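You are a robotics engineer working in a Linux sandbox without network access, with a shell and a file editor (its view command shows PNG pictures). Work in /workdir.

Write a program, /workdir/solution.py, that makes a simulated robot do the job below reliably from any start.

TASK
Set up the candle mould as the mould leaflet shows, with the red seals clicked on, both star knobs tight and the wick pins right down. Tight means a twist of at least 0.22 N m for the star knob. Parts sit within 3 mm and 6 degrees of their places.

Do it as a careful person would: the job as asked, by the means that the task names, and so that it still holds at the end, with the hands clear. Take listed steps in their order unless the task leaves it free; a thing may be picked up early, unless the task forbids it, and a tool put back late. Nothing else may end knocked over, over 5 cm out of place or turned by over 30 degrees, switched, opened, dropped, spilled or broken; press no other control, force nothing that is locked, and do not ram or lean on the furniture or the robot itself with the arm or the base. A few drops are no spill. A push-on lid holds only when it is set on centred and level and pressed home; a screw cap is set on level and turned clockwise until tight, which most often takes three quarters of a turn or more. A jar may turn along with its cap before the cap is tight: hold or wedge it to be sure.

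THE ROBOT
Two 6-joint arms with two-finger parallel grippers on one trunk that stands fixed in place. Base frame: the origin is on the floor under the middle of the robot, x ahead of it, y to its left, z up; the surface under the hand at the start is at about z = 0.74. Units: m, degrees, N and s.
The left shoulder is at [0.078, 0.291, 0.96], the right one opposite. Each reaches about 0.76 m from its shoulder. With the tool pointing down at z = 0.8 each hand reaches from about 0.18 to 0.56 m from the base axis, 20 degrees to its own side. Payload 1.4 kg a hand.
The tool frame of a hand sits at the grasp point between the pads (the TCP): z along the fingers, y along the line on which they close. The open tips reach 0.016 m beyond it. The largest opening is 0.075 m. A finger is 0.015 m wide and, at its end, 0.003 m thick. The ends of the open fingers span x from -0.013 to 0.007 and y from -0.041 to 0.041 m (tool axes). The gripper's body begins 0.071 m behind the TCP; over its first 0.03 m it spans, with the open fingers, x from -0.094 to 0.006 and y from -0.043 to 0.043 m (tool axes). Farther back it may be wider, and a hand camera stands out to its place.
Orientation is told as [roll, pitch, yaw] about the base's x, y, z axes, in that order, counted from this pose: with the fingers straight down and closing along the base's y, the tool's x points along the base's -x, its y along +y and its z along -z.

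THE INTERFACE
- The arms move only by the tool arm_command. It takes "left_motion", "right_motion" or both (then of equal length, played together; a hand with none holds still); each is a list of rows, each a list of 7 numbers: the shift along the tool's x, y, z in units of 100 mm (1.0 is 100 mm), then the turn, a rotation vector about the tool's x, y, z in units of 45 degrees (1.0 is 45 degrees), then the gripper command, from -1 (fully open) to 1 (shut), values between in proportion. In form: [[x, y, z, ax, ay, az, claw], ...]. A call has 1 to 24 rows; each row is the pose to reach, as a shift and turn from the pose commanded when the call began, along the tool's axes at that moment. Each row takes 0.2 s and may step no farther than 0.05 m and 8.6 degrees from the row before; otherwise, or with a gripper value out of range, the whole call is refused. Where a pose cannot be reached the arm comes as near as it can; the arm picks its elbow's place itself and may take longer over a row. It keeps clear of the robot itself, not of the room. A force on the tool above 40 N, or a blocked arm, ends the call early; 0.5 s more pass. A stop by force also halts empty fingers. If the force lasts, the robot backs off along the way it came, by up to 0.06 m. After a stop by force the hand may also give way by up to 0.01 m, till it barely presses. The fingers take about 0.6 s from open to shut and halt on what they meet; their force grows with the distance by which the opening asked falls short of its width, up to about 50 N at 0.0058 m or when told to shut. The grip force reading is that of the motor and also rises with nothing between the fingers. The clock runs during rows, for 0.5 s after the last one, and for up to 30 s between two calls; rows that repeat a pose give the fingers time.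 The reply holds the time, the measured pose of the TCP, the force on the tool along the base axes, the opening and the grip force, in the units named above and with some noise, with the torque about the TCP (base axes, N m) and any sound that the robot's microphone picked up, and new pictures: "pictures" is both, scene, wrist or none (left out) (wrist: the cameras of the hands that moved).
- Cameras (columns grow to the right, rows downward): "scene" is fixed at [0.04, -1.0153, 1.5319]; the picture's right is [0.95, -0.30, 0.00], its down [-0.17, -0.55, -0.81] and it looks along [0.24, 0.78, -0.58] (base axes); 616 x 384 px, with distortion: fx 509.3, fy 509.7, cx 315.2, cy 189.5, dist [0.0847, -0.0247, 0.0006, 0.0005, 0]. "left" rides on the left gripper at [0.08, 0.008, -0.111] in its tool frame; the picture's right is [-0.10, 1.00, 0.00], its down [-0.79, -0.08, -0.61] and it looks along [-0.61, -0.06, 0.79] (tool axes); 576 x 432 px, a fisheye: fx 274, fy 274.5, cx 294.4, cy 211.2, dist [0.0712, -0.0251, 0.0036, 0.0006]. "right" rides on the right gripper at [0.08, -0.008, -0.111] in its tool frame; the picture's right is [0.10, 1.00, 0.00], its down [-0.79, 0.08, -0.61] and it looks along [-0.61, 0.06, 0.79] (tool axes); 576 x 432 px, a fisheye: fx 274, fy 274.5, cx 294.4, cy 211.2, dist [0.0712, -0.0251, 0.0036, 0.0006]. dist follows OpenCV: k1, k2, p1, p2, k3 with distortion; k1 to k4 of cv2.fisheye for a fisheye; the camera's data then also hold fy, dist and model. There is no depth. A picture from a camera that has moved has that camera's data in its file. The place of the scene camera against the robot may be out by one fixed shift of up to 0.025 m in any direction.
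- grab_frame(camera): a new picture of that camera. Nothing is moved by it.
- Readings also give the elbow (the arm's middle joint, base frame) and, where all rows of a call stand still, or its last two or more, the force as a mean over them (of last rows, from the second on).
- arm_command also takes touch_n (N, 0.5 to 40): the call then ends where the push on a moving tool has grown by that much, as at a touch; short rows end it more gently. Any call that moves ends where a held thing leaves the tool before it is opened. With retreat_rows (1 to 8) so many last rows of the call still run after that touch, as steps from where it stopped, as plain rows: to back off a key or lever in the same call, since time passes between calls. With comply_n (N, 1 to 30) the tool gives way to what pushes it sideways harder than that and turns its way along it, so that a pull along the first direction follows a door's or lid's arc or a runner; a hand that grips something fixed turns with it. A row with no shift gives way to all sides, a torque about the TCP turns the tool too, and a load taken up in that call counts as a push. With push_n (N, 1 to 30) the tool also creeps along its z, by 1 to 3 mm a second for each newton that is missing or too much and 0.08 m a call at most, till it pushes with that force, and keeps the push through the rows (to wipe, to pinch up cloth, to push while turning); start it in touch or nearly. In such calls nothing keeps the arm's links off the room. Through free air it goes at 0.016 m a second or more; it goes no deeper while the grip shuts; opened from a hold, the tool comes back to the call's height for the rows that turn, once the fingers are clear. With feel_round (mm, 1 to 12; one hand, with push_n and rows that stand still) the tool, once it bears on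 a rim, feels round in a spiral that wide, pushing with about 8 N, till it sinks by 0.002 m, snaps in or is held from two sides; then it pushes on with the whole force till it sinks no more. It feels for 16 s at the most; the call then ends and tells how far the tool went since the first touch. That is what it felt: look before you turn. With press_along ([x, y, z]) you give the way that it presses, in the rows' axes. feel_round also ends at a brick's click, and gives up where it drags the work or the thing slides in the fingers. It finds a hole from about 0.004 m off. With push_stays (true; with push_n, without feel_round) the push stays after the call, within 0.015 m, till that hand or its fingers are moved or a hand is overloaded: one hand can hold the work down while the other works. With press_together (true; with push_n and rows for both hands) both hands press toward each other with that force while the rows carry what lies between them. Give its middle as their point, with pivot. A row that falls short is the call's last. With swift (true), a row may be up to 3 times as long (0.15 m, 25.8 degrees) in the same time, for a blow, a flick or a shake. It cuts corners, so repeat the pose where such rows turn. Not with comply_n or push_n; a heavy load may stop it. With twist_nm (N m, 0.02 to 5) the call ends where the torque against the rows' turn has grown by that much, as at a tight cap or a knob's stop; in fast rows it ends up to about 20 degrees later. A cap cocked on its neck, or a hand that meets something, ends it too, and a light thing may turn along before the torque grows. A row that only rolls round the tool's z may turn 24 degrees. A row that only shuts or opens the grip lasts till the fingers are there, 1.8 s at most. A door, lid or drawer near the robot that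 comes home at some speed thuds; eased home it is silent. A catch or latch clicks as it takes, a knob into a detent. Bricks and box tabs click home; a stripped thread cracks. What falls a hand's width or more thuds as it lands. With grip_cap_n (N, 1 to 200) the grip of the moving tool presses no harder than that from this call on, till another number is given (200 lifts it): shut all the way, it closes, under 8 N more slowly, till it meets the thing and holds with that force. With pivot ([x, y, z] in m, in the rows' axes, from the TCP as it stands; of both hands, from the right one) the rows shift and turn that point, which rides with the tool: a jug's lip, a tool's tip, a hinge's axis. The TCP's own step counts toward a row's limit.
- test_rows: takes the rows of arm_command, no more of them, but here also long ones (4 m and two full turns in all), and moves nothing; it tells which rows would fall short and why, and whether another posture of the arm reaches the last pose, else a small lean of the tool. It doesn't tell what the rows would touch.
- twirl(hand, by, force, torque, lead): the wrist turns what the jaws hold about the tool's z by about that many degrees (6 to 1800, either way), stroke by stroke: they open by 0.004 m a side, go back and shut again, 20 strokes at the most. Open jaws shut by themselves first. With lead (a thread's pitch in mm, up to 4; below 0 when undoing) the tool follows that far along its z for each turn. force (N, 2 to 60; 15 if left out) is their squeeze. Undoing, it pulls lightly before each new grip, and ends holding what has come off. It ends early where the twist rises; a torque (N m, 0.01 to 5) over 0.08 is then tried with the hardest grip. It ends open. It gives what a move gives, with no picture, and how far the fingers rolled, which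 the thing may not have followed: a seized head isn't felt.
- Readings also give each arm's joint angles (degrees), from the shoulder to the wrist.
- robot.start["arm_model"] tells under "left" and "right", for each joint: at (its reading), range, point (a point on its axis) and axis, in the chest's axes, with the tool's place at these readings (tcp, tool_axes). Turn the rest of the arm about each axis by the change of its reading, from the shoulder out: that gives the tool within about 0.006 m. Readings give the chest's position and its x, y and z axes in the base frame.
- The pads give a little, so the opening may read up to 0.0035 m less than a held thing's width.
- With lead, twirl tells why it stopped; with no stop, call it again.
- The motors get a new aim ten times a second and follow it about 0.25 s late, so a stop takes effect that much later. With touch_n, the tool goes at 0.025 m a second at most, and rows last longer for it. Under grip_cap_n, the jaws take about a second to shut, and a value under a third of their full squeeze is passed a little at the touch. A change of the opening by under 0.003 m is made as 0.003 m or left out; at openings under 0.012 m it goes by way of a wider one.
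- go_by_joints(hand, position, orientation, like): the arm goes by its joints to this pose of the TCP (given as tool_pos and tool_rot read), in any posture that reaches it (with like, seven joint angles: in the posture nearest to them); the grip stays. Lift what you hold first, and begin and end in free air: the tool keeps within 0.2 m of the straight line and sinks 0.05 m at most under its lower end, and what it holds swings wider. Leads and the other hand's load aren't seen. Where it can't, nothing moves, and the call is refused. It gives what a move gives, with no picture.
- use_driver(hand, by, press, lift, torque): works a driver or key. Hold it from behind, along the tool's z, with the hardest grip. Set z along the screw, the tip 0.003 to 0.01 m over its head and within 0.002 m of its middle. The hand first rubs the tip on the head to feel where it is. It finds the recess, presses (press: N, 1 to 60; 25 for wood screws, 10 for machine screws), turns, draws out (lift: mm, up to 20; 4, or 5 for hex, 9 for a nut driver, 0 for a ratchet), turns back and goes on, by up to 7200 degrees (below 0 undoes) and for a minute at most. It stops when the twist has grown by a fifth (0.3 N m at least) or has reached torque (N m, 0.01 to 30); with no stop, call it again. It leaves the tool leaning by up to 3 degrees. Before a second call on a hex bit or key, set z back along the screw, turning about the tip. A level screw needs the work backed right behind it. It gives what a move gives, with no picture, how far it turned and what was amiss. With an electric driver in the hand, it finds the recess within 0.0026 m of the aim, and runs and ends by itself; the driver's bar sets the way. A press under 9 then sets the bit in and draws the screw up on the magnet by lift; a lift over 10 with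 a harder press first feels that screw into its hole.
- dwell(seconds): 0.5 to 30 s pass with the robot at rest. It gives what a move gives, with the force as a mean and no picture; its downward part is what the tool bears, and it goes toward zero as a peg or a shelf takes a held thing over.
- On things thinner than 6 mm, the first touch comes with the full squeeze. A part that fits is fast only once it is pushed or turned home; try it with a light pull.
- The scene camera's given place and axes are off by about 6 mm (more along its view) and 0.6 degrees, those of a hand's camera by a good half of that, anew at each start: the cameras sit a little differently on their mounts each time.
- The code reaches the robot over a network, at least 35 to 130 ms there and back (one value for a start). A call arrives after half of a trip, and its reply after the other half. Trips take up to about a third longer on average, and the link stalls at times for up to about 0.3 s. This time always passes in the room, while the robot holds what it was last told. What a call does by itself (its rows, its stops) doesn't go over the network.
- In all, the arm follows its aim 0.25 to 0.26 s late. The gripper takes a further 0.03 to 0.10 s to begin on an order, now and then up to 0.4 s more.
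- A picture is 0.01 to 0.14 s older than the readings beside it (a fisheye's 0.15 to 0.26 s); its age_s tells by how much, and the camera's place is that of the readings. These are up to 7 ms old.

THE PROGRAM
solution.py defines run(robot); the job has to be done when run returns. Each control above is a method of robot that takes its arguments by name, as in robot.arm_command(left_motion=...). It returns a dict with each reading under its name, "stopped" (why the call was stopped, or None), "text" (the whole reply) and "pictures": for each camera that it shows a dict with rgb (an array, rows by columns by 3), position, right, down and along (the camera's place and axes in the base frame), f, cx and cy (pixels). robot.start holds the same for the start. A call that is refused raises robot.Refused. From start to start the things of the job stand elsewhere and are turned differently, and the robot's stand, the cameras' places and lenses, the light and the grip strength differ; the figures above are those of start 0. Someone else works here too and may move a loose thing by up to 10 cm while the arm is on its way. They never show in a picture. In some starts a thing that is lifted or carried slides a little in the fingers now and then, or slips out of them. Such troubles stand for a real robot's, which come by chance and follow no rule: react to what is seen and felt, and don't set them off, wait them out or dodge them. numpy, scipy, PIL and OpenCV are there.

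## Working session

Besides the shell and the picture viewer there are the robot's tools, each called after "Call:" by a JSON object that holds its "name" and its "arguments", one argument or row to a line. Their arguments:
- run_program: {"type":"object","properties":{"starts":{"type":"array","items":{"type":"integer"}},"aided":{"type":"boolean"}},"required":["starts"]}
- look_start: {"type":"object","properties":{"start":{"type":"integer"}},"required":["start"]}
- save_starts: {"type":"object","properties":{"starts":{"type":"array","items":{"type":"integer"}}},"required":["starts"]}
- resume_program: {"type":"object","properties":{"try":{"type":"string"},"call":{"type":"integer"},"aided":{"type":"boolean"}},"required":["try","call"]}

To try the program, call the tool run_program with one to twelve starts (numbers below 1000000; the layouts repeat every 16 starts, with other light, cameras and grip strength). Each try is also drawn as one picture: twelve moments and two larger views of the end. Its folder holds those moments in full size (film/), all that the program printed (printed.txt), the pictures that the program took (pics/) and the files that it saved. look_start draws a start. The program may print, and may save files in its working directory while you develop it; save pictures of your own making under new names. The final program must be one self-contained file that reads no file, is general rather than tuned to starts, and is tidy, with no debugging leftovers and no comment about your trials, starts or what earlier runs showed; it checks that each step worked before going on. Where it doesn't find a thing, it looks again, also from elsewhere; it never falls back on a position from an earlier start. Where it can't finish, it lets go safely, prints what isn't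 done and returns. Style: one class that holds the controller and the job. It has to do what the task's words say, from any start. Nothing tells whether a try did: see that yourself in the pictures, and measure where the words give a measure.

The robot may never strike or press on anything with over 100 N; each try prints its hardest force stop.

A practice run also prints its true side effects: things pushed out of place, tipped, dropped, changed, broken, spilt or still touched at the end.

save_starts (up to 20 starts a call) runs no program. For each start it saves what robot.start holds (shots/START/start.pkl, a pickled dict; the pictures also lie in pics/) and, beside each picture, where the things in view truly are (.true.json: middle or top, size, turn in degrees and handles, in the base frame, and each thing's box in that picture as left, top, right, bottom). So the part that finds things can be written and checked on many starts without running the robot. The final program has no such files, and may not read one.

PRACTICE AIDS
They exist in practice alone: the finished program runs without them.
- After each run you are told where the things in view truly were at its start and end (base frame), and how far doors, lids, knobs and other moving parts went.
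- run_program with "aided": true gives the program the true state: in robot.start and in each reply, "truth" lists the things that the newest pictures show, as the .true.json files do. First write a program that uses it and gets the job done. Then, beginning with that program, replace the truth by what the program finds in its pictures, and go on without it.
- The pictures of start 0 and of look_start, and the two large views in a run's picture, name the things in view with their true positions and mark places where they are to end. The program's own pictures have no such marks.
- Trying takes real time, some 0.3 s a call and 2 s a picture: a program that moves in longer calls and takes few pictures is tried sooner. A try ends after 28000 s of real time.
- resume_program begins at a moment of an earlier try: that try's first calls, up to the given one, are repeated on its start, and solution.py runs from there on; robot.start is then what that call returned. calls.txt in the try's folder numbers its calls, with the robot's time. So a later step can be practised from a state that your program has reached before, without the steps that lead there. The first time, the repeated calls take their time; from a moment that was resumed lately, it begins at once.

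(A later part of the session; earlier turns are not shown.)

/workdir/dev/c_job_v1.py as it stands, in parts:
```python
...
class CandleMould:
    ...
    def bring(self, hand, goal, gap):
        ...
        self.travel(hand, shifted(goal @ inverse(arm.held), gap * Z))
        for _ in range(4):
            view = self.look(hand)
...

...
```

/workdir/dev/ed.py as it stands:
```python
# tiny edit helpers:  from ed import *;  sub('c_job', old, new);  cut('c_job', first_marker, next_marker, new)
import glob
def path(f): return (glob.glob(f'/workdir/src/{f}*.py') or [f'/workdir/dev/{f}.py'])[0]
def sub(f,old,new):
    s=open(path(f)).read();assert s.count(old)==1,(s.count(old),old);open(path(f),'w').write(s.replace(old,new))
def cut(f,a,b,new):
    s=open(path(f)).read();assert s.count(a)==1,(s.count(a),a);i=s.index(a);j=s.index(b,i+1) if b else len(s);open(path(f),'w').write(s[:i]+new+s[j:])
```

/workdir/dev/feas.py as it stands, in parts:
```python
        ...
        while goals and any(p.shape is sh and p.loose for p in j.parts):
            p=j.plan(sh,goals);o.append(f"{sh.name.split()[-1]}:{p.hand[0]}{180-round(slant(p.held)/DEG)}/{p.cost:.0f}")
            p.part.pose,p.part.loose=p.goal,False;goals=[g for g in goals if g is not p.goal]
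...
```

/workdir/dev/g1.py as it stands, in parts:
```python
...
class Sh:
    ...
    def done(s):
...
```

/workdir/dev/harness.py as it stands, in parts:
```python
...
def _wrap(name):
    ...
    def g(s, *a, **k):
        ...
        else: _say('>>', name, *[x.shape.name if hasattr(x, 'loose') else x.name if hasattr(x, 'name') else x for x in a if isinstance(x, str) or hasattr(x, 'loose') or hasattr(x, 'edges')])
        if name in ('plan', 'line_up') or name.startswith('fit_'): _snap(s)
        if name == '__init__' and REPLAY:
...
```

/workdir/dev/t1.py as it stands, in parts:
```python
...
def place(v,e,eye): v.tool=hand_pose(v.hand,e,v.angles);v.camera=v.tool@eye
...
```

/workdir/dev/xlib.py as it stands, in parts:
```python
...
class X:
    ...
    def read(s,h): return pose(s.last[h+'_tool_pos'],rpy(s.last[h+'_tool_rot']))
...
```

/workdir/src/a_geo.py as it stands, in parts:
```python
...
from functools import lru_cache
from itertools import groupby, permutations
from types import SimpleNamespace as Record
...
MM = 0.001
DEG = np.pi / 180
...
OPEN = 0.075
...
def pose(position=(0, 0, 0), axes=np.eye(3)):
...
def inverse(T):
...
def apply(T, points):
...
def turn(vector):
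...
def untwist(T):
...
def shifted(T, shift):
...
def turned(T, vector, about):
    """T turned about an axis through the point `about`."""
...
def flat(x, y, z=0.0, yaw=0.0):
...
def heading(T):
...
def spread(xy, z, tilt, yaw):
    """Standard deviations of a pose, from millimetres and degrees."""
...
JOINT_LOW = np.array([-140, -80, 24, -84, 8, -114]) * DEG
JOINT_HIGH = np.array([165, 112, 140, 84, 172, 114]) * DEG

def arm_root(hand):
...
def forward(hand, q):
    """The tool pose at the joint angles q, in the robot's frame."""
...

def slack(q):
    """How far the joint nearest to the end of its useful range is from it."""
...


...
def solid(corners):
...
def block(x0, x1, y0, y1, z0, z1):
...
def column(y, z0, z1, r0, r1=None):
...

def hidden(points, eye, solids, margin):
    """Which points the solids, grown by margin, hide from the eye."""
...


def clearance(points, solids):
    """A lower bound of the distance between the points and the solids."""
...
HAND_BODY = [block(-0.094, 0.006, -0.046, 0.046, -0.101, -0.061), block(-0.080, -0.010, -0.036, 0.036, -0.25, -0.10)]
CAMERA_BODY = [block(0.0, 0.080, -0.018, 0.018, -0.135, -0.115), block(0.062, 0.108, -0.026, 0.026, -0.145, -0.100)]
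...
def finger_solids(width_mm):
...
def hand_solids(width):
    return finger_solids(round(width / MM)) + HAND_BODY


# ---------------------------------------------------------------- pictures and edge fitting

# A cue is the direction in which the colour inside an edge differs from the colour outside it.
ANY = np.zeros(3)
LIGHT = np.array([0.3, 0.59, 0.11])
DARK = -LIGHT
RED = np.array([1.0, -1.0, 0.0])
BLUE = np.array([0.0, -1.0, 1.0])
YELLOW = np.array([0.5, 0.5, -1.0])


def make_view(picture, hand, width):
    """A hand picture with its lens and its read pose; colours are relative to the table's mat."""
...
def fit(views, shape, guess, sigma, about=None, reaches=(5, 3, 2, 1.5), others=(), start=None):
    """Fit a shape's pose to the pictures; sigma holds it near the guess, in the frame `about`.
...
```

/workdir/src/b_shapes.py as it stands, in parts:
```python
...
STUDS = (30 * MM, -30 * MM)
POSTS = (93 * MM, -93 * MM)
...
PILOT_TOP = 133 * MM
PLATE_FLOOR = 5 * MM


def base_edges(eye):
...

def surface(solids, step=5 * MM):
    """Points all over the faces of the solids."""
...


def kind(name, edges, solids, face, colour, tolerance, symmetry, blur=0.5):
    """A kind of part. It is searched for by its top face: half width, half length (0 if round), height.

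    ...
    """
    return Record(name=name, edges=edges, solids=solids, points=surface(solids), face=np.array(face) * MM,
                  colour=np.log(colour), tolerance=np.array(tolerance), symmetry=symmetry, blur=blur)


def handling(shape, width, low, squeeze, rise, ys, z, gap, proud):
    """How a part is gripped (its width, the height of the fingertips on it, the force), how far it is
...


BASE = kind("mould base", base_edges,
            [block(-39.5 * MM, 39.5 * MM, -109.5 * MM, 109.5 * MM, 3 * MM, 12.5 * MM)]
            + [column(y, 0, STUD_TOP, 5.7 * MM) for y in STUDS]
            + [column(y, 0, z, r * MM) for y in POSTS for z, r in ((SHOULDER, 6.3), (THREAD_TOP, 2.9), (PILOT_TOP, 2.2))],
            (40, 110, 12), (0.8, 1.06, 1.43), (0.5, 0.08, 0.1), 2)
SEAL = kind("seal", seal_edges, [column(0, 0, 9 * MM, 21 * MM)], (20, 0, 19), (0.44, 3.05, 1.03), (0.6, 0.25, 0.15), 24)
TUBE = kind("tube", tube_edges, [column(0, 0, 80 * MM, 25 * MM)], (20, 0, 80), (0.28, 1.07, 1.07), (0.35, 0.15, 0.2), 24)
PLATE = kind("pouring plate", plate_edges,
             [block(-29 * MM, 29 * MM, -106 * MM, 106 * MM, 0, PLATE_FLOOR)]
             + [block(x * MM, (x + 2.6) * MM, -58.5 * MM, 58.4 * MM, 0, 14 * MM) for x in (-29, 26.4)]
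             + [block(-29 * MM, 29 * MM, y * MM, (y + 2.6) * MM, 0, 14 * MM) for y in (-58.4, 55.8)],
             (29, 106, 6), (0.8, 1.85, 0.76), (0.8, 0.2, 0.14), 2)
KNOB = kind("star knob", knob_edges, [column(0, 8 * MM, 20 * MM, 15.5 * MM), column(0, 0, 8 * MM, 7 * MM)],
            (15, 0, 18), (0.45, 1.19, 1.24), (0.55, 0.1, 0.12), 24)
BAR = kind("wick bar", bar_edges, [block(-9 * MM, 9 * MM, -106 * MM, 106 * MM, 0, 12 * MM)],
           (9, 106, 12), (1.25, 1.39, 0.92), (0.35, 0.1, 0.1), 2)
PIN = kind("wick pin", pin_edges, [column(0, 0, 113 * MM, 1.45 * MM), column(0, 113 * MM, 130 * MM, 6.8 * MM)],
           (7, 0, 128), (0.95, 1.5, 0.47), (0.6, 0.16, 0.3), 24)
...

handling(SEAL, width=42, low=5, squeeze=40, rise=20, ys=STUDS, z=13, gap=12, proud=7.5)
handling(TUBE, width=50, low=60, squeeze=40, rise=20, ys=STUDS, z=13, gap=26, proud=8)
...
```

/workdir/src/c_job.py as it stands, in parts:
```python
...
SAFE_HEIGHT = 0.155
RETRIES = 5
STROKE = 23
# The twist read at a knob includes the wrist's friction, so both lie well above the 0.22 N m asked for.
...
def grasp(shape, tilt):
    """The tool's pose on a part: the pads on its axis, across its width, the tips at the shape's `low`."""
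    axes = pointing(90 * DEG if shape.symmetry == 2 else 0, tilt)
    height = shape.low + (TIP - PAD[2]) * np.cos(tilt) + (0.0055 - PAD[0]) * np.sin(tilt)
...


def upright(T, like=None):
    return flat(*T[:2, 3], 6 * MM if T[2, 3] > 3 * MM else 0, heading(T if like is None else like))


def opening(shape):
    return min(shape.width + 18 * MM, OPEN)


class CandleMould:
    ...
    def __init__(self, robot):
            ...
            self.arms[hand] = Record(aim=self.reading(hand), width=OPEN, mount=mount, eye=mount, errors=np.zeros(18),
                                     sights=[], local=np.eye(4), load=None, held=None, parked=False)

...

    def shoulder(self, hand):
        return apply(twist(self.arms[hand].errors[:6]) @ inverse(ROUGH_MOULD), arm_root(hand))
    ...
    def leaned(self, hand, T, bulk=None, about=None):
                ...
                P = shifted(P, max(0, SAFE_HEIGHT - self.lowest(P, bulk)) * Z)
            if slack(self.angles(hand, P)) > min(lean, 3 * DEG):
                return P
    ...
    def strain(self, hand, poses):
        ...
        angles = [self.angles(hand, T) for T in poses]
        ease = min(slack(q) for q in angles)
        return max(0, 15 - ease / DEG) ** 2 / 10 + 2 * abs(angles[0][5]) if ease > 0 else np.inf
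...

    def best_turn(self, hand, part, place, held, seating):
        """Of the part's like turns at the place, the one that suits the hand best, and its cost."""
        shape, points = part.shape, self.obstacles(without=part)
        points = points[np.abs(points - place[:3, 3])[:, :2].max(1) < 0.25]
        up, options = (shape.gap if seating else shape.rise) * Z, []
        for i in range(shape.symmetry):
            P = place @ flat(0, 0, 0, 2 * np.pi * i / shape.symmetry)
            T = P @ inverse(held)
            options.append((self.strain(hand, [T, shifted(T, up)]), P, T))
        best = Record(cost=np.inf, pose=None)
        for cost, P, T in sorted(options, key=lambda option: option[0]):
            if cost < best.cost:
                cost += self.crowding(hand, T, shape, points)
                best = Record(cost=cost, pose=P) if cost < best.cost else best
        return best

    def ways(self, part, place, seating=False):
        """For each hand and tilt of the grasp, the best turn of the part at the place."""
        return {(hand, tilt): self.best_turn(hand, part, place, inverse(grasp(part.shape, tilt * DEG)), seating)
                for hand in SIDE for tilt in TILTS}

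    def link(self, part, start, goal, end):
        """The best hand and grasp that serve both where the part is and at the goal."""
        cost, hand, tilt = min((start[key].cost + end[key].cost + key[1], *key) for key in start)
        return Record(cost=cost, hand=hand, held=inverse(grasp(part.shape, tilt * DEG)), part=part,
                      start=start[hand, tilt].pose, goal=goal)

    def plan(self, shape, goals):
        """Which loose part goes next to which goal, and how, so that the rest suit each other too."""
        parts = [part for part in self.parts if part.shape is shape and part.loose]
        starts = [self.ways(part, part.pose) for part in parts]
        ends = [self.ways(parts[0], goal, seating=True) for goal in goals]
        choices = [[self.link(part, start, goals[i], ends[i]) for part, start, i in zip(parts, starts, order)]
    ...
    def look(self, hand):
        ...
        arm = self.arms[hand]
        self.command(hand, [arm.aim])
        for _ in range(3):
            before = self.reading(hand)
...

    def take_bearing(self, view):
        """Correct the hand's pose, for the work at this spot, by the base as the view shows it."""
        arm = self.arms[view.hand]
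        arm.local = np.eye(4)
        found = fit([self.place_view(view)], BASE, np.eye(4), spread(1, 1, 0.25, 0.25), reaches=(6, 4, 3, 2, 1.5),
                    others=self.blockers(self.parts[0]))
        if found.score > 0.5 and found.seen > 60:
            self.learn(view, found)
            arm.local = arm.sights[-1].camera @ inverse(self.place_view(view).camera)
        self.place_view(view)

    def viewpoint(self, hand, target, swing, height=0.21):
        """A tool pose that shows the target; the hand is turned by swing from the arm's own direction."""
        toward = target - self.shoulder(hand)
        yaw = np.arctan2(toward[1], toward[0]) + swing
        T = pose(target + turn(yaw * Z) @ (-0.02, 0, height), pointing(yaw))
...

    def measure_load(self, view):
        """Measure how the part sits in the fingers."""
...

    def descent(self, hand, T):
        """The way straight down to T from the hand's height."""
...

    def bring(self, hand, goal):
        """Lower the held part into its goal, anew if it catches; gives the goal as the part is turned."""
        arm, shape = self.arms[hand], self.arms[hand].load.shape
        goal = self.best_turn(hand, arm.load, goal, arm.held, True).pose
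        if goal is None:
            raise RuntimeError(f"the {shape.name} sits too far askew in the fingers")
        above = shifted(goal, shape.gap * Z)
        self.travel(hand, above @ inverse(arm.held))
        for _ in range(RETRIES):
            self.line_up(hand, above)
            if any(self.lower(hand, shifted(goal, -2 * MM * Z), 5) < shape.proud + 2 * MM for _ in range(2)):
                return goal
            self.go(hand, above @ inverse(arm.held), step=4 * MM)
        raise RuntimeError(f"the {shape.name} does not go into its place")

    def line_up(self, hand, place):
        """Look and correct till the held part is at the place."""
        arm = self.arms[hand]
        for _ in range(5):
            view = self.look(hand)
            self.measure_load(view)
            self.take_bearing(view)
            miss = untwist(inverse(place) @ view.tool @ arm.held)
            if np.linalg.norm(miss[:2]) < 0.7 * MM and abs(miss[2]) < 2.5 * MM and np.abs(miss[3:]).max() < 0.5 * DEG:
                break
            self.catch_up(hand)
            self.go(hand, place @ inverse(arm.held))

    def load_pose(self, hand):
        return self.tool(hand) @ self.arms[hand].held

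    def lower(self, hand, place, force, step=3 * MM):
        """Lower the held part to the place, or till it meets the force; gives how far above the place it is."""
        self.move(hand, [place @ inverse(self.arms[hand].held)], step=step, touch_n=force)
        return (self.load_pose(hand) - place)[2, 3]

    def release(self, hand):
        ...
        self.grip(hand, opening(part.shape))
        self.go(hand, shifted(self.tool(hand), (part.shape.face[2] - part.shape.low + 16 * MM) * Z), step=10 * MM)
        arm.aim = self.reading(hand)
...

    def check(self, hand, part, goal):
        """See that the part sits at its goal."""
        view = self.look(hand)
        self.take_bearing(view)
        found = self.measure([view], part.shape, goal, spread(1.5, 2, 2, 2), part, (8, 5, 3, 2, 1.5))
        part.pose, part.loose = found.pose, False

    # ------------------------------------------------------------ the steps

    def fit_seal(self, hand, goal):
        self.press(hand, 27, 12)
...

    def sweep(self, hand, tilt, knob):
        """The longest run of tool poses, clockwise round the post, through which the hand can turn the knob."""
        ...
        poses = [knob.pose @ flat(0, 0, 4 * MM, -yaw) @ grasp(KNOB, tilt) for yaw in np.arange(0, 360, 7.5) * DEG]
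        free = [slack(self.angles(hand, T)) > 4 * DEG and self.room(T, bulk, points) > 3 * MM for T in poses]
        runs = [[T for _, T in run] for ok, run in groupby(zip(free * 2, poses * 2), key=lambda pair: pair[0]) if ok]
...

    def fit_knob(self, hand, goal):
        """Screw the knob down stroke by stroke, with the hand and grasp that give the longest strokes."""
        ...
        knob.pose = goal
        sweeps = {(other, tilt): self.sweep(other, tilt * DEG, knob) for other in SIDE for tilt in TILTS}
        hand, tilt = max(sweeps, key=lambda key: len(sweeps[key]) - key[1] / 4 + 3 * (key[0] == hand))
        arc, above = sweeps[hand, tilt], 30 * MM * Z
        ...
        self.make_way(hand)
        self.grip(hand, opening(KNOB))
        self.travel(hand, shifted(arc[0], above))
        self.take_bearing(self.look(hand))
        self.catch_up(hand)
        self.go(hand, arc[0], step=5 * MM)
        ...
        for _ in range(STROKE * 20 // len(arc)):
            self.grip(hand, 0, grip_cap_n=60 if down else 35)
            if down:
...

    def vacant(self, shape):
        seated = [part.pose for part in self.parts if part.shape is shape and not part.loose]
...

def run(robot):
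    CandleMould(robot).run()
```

```bash
cd /workdir && cp src/c_job.py dev/c_job_v2.py && cat > /tmp/e.py <<'E'
import sys,re;sys.path.insert(0,'/workdir/dev')
from ed import *
# ---- geometry
s=open(path('b_')).read();i=s.index('def surface(');j=s.index('def kind(');surf=s[i:j];open(path('b_'),'w').write(s[:i]+s[j:])
sub('a_','def hidden(',surf+'def hidden(')
cut('a_','def slack(q)','# -----','')
sub('a_','[165, 112, 140,','[165, 112, 158,')
sub('a_','''    return finger_solids(round(width / MM)) + HAND_BODY
''','''    return finger_solids(round(width / MM)) + HAND_BODY


HAND_POINTS = surface(hand_solids(OPEN) + CAMERA_BODY, 25 * MM)
ROBOT_BODY = [block(-0.2, 0.162, -0.5, 0.5, 0.6, 0.85)] + [
    solid(column(0, -0.16, 0.12, 0.075).corners + arm_root(hand)) for hand in SIDE]


def slack(hand, q):
    """How far the arm is from the end of a joint's useful range, or the hand from the robot (2 mm a degree)."""
    angle = min((q - JOINT_LOW).min(), (JOINT_HIGH - q).min())
    if angle <= 0:
        return angle
    return min(angle, clearance(apply(forward(hand, q), HAND_POINTS), ROBOT_BODY) * DEG / (2 * MM))
''')
cut('b_','def handling(','BASE = kind','''def handling(shape, width, low, rise, ys, z, gap, proud, push):
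    """How a part is gripped (its width, the height of the fingertips on it), how far it is lifted straight,
    where it belongs on the mould, how far above that it is lined up, how far above that it may come
    to rest before it is pressed home, and with what force that is done."""
    vars(shape).update(width=width * MM, low=low * MM, rise=rise * MM, gap=gap * MM, proud=proud * MM, push=push,
                       places=[flat(0, y, z * MM) for y in ys])


''')
cut('b_','handling(SEAL','\n\n# ----','''handling(SEAL, width=42, low=5, rise=20, ys=STUDS, z=13, gap=10, proud=7.5, push=28)
handling(TUBE, width=50, low=60, rise=20, ys=STUDS, z=13, gap=24, proud=8, push=9)
handling(PLATE, width=58, low=3, rise=30, ys=[0], z=94.5, gap=43, proud=4, push=7)
handling(KNOB, width=34, low=6, rise=20, ys=POSTS, z=106, gap=31, proud=4, push=3)
handling(BAR, width=18, low=2.5, rise=25, ys=[0], z=119.7, gap=17, proud=5, push=7)
handling(PIN, width=14, low=116, rise=54, ys=STUDS, z=18.7, gap=117, proud=7, push=12)
''')
sub('b_','''    return Record(name=name, edges=edges, solids=solids, points=surface(solids), face=np.array(face) * MM,
''','''    points = surface(solids)
    return Record(name=name, edges=edges, solids=solids, points=points, face=np.array(face) * MM,
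                  top=max(points[:, 2].max(), face[2] * MM), long=symmetry == 2,
''')
sub('b_','PLATE_FLOOR = 5 * MM\n','PLATE_FLOOR = 5 * MM\nKNOB_DOWN = 99.8 * MM\n')
# ---- job
s=open(path('c_')).read()
s=s.replace('slack(self.angles(hand, P))','self.ease(hand, P)').replace('slack(self.angles(hand, T))','self.ease(hand, T)').replace('slack(q) for q','slack(hand, q) for q').replace('shape.symmetry == 2','shape.long')
open(path('c_'),'w').write(s)
sub('c_','    def shoulder(','''    def ease(self, hand, T):
        return slack(hand, self.angles(hand, T))

    def shoulder(''')
sub('c_','''def upright(T, like=None):
    return flat(*T[:2, 3], 6 * MM if T[2, 3] > 3 * MM else 0, heading(T if like is None else like))''','''def upright(T, like=None):
    """T set level, and on the table if it is near it; turned as the pose `like`, if that is given."""
    return flat(*T[:2, 3], T[2, 3] * (T[2, 3] > 3 * MM), heading(T if like is None else like))


def gripping(spot, roll, shape, held):
    """The tool's pose at a part that stands at the spot; a hand that is rolled stays higher."""
    return shifted(spot @ pose(axes=turn(roll * Y)), opening(shape) / 2 * abs(roll) * Z) @ inverse(held)''')
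cut('c_','    def best_turn','    def plan(','''    def best_turn(self, hand, part, place, held, seating):
        """Of the part's like turns at the place, the one that suits the hand best, and its cost.

        To reach a long part on the table, the hand may also be rolled about the part's length.
        """
        shape, points = part.shape, self.obstacles(without=part)
        points = points[np.abs(points - place[:3, 3])[:, :2].max(1) < 0.25]
        up, options = (shape.gap + OVERSHOOT if seating else shape.rise) * Z, []
        rolls = [a * DEG for a in range(-12, 13, 4) if abs(a) * shape.width < 0.25] if shape.long and not seating else [0]
        for i, roll in product(range(shape.symmetry), rolls):
            spot = place @ flat(0, 0, 0, 2 * np.pi * i / shape.symmetry)
            T = gripping(spot, roll, shape, held)
            options.append(Record(cost=self.strain(hand, [T, shifted(T, up)]) + 3 * abs(roll) / DEG, pose=spot, roll=roll, tool=T))
        best = Record(cost=np.inf, pose=None, roll=0)
        for option in sorted(options, key=lambda option: option.cost):
            if option.cost < best.cost:
                option.cost += self.crowding(hand, option.tool, shape, points)
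                best = option if option.cost < best.cost else best
        return best

    def ways(self, part, place, seating=False):
        """For each hand and tilt of the grasp, the best turn of the part at the place."""
        return {(hand, tilt): self.best_turn(hand, part, place, inverse(grasp(part.shape, tilt * DEG)), seating)
                for hand in SIDE for tilt in TILTS}

    def link(self, part, start, goal, end):
        """The best hand and grasp that serve both where the part is and at the goal."""
        cost, hand, tilt = min((start[key].cost + end[key].cost + key[1], *key) for key in start)
        return Record(cost=cost, hand=hand, held=inverse(grasp(part.shape, tilt * DEG)), part=part,
                      start=start[hand, tilt].pose, roll=start[hand, tilt].roll, goal=goal)

''')
sub('a_','import groupby, permutations','import groupby, permutations, product')
sub('c_','RETRIES = 5\n','OVERSHOOT = 10 * MM\nRETRIES = 5\n')
sub('c_','''        self.command(hand, [arm.aim])
        for _ in range(3):''','''        for _ in range(4):''')
cut('c_','    def take_bearing','    def viewpoint','''    def take_bearing(self, view):
        """Correct the hand's pose, for the work at this spot, by the uppermost long part of the mould."""
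        arm = self.arms[view.hand]
        arm.local = np.eye(4)
        guide = max((part for part in self.parts if part.shape.long and not part.loose), key=lambda part: part.pose[2, 3])
        found = fit([self.place_view(view)], guide.shape, guide.pose, spread(1, 1, 0.25, 0.25), reaches=(6, 4, 3, 2, 1.5),
                    others=self.blockers(guide))
        if found.score > 0.5 and found.seen > 60:
            camera = guide.pose @ inverse(found.pose) @ view.camera
            if guide.shape is BASE:
                self.learn(view, found)
            arm.local = camera @ inverse(self.place_view(view).camera)
        self.place_view(view)

''')
cut('c_','    def measure_load','    def descent','''    def holds(self, hand):
        load = self.arms[hand].load
        return load is not None and abs(self.now[hand + "_gripper_width"] + MM - load.shape.width) < 5 * MM

    def measure_load(self, view, afresh=True):
        """Measure how the part sits in the fingers. A pin's tip is sought afresh only well above its hole."""
        arm = self.arms[view.hand]
        shape, view.held = arm.load.shape, []
        sigma = np.array([1.5 * MM, 0.6 * MM, 1.5 * MM, 0.7 * DEG, 2 * DEG, 1 * DEG])
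        found = fit([view], shape, view.tool @ arm.gripped, sigma, view.tool @ pose(PAD), (10, 7, 5, 3, 2, 1.5),
                    self.blockers(None), start=view.tool @ arm.held)
        if found.score < 0.25 or not self.holds(view.hand):
            raise RuntimeError(f"the {shape.name} does not show in the fingers")
        if shape is PIN:
            if arm.tip is not None:
                found.pose = pin_toward(view, found.pose, arm.tip)
            tip = find_pin_tip(view, found.pose) if afresh else None
            if tip is not None:
                arm.tip, found.pose = tip, pin_toward(view, found.pose, tip)
        arm.held = inverse(view.tool) @ found.pose
        self.place_view(view)

    def take(self, plan):
        """Pick the part up as planned."""
        hand, arm, part, shape = plan.hand, self.arms[plan.hand], plan.part, plan.part.shape
        part.pose, T = plan.start, gripping(plan.start, plan.roll, shape, plan.held)
        self.make_way(hand)
        self.travel(hand, self.ascent(hand, shifted(T, 30 * MM * Z), self.bulk(opening(shape)))[-1])
        self.grip(hand, opening(shape))
        for _ in range(2):
            if not self.follow(self.look(hand), part):
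                raise RuntimeError(f"the {shape.name} is not where it was")
            T = gripping(upright(part.pose, None if shape.long else plan.start), plan.roll, shape, plan.held)
            self.catch_up(hand)
            self.go(hand, *self.descent(hand, shifted(T, (shape.top - shape.low + 12 * MM) * Z)), step=20 * MM)
        self.go(hand, shifted(T, 4 * MM * Z), step=5 * MM, touch_n=12)
        self.catch_up(hand)
        self.go(hand, T, step=2 * MM)
        self.grip(hand, 0, grip_cap_n=SQUEEZE)
        arm.load, arm.tip = part, None
        arm.gripped = arm.held = inverse(self.tool(hand)) @ upright(part.pose) @ pose(axes=turn(plan.roll * Y))
        if not self.holds(hand):
            raise RuntimeError(f"the fingers missed the {shape.name}")
        self.go(hand, shifted(T, (shape.rise if part.pose[2, 3] < 10 * MM else shape.gap) * Z), step=6 * MM)
        self.measure_load(self.look(hand))

''')
sub('c_','RETRIES = 5\n','SQUEEZE = 60\nRETRIES = 5\n')
sub('c_','load=None, held=None, parked=False)','parked=False,\n                                     load=None, gripped=None, held=None, tip=None)')
cut('c_','    def bring','    def load_pose','''    def bring(self, hand, goal):
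        """Lower the held part into its goal, anew if it catches; gives the goal as the part is turned."""
        arm, shape = self.arms[hand], self.arms[hand].load.shape
        goal = self.best_turn(hand, arm.load, goal, arm.held, True).pose
        if goal is None:
            raise RuntimeError(f"the {shape.name} sits too far askew in the fingers")
        near, high = (shifted(goal, (shape.gap + more) * Z) for more in (0, OVERSHOOT))
        self.travel(hand, high @ inverse(arm.held))
        for _ in range(RETRIES):
            self.line_up(hand, high, 1.5 * MM if shape is PIN else np.inf, True)
            self.steer(hand, near)
            self.line_up(hand, near, 0.7 * MM, False)
            if any(self.lower(hand, shifted(goal, -2 * MM * Z), 5) < shape.proud + 2 * MM for _ in range(2)):
                return goal
            self.go(hand, high @ inverse(arm.held), step=5 * MM)
        raise RuntimeError(f"the {shape.name} does not go into its place")

    def steer(self, hand, place):
        self.catch_up(hand)
        self.go(hand, place @ inverse(self.arms[hand].held), step=3 * MM)

    def line_up(self, hand, place, within, afresh):
        """Look and correct till the held part is at the place."""
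        arm = self.arms[hand]
        for attempt in range(5):
            if attempt:
                self.steer(hand, place)
            view = self.look(hand)
            self.take_bearing(view)
            self.measure_load(view, afresh)
            miss = untwist(inverse(place) @ view.tool @ arm.held)
            if max(np.linalg.norm(miss[:2]), abs(miss[2]) / 4, np.abs(miss[3:]).max() * 0.07) < within:
                return

''')
sub('c_','(part.shape.face[2] - part.shape.low + 16 * MM) * Z)','(part.shape.top - part.shape.low + 16 * MM) * Z)')
cut('c_','    def check','    def sweep','''    def check(self, hand, part, goal):
        """See that the part sits at its goal."""
        view = self.look(hand)
        self.take_bearing(view)
        found = self.measure([view], part.shape, goal, spread(1.5, 2, 2, 2), part, (8, 5, 3, 2, 1.5))
        part.pose, part.loose = goal, False

    # ------------------------------------------------------------ the star knobs

''')
cut('c_','    def fit_knob','        sweeps = ','''    def fit_knob(self, knob):
        """Screw the knob down stroke by stroke, with the hand and grasp that give the longest strokes."""
        goal = knob.pose = flat(*knob.pose[:2, 3], KNOB_DOWN)
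''')
sub('c_','len(sweeps[key]) - key[1] / 4 + 3 * (key[0] == hand))','len(sweeps[key]) - key[1] / 4 - 2 * self.arms[key[0]].parked)')
sub('c_','''        self.grip(hand, opening(KNOB))
        self.travel(hand, shifted(arc[0], above))
''','''        self.travel(hand, shifted(arc[0], above))
        self.grip(hand, opening(KNOB))
''')
sub('c_','grip_cap_n=60 if down','grip_cap_n=SQUEEZE if down')
cut('c_','    def vacant','def run(robot)','''    # ------------------------------------------------------------ the job

    def vacant(self, shape):
        seated = [part.pose for part in self.parts if part.shape is shape and not part.loose]
        return [place for place in shape.places if all(abs(T[1, 3] - place[1, 3]) > 20 * MM for T in seated)]

    def fit_part(self, hand, goal):
        """Press the held part home and let go of it."""
        shape = self.arms[hand].load.shape
        self.press(hand, shape.push, 12 if shape is SEAL else 6)
        self.check(hand, self.release(hand), goal)

    def recover(self, hand, part):
        arm = self.arms[hand]
        if self.holds(hand):
            raise SystemError("held")
        if arm.load:
            part.pose, arm.load = self.load_pose(hand), None
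        self.grip(hand, OPEN)
        self.seek(hand, part)

    def install(self, shape):
        """Put the parts of one kind in their places."""
        for _ in range(len(shape.places) + RETRIES):
            goals = self.vacant(shape)
            if not goals:
                return
            plan = self.plan(shape, goals)
            if plan.cost == np.inf:
                raise SystemError(f"no hand can bring the {shape.name} to its place")
            try:
                self.take(plan)
                self.fit_part(plan.hand, self.bring(plan.hand, plan.goal))
            except RuntimeError as trouble:
                print(f"{trouble}; trying again")
                self.recover(plan.hand, plan.part)
        raise SystemError

    def run(self):
        self.survey()
        for shape in (SEAL, TUBE, PLATE, KNOB):
            self.install(shape)
        for knob in [part for part in self.parts if part.shape is KNOB and part.pose[2, 3] > KNOB_DOWN + MM]:
            self.fit_knob(knob)
        for shape in (BAR, PIN):
            self.install(shape)
        for hand in SIDE:
            self.park(hand)


''')
sub('harness',"if name in ('plan', 'line_up') or","if name in ('plan', 'bring', 'line_up') or")
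E
python3 /tmp/e.py && sed -i 's/180-round(slant(p.held)\/DEG)}\/{p.cost:.0f}/180-round(slant(p.held)\/DEG)}{"%+.0f"%(p.roll\/DEG) if p.roll else ""}\/{p.cost:.0f}/' dev/feas.py && (python3 dev/feas.py "range(0,16,2)" > /tmp/f0 & python3 dev/feas.py "range(1,16,2)" > /tmp/f1; wait; cat /tmp/f0 /tmp/f1 | sort -n); grep -n "SNAP" runs/015_start5/log.txt | tr '\n' ' ' | sed 's/  */ /g' | cut -c1-600
```

```text
0 [0.435, -0.075] seal:l0/4 seal:r0/20 tube:r0/9 tube:l25/28 plate:r0/9 knob:r0/2 knob:r30/33 bar:r5/21 pin:r20/21 pin:r20/23 14s
1 [0.435, -0.075] seal:r0/11 seal:l10/35 tube:l10/13 tube:l25/43 plate:r15/21 knob:r0/4 knob:r15/15 bar:r5+4/44 pin:r20/20 pin:r20/23 12s
2 [0.385, -0.075] seal:l0/0 seal:r10/18 tube:l0/7 tube:r20/27 plate:l15/38 knob:r0/1 knob:r0/7 bar:l0/inf pin:r15/17 pin:r20/20 12s
3 [0.385, -0.125] seal:r0/3 seal:l0/17 tube:l15/15 tube:r15/17 plate:r15/38 knob:r0/3 knob:r0/7 bar:r0/15 pin:r15/16 pin:r15/17 12s
4 [0.435, -0.225] seal:r0/4 seal:r0/19 tube:r0/1 tube:r0/10 plate:r0/4 knob:r0/0 knob:r0/4 bar:r0/5 pin:r20/20 pin:r25/25 8s
5 [0.435, -0.175] seal:r5/13 seal:r5/19 tube:r0/5 tube:l30/35 plate:r0/3 knob:r0/1 knob:r0/10 bar:r0/5 pin:r20/20 pin:r20/21 12s
6 [0.435, -0.075] seal:l0/4 seal:r0/22 tube:l15/15 tube:l25/43 plate:r5/9 knob:r0/4 knob:r0/44 bar:r0/7 pin:r20/21 pin:r25/25 12s
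7 [0.485, -0.075] seal:l15/29 seal:r25/84 tube:r0/3 tube:r30/61 plate:r15/20 knob:r20/21 knob:r0/29 bar:r15/21 pin:r25/26 pin:r30/30 11s
8 [0.385, -0.125] seal:l0/3 seal:r0/20 tube:r0/3 tube:l15/16 plate:r20/23 knob:r0/7 knob:r0/18 bar:r0/9 pin:r15/16 pin:r15/17 14s
9 [0.435, -0.075] seal:l0/13 seal:r20/37 tube:r0/13 tube:l15/16 plate:r5/17 knob:r0/4 knob:r15/18 bar:r0/8 pin:r20/20 pin:r20/23 12s
10 [0.485, -0.225] seal:r0/4 seal:r0/18 tube:r25/27 tube:r30/38 plate:r0/5 knob:r0/6 knob:r0/7 bar:r0/5 pin:r25/25 pin:r25/27 8s
11 [0.385, -0.225] seal:r0/1 seal:r15/26 tube:r0/2 tube:r15/17 plate:r0/3 knob:r0/0 knob:r0/32 bar:r0/20 pin:r15/16 pin:r15/16 10s
12 (0.435, -0.075) seal:l0/4 seal:r0/30 tube:l10/13 tube:r30/37 plate:r0/8 knob:r0/3 knob:r15/19 bar:r0/8 pin:r20/20 pin:r20/23 13s
13 [0.435, -0.175] seal:r0/2 seal:r35/42 tube:r0/2 tube:r0/5 plate:r0/17 knob:r0/4 knob:r0/5 bar:r0/6 pin:r15/17 pin:r15/20 9s
14 [0.435, -0.175] seal:r0/4 seal:r35/43 tube:r0/1 tube:l30/35 plate:r0/4 knob:r0/5 knob:r0/5 bar:r0/5 pin:r15/18 pin:r20/20 10s
15 [0.385, -0.125] seal:r0/4 seal:l0/16 tube:r0/1 tube:l15/16 plate:r0/9 knob:r0/1 knob:r0/3 bar:l0/inf pin:r15/16 pin:r15/17 9s
124: SNAP 59 156: SNAP 78 198: SNAP 93 214: SNAP 100 237: SNAP 113 268: SNAP 131 328: SNAP 147 348: SNAP 154 379: SNAP 172 421: SNAP 187 435: SNAP 193 465: SNAP 210 528: SNAP 227 542: SNAP 232 571: SNAP 249 589: SNAP 255 602: SNAP 260 634: SNAP 276 668: SNAP 288 754: SNAP 364 785: SNAP 379 803: SNAP 385 888: SNAP 459 918: SNAP 476 952: SNAP 488 965: SNAP 493 992: SNAP 508 1040: SNAP 526 1082: SNAP 542 1130: SNAP 560 1178: SNAP 578 1226: SNAP 596 1240: SNAP 602 1267: SNAP 617 1281: SNAP 622 1317: SNAP 635 1361: SNAP 651 1405: SNAP 667 
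```

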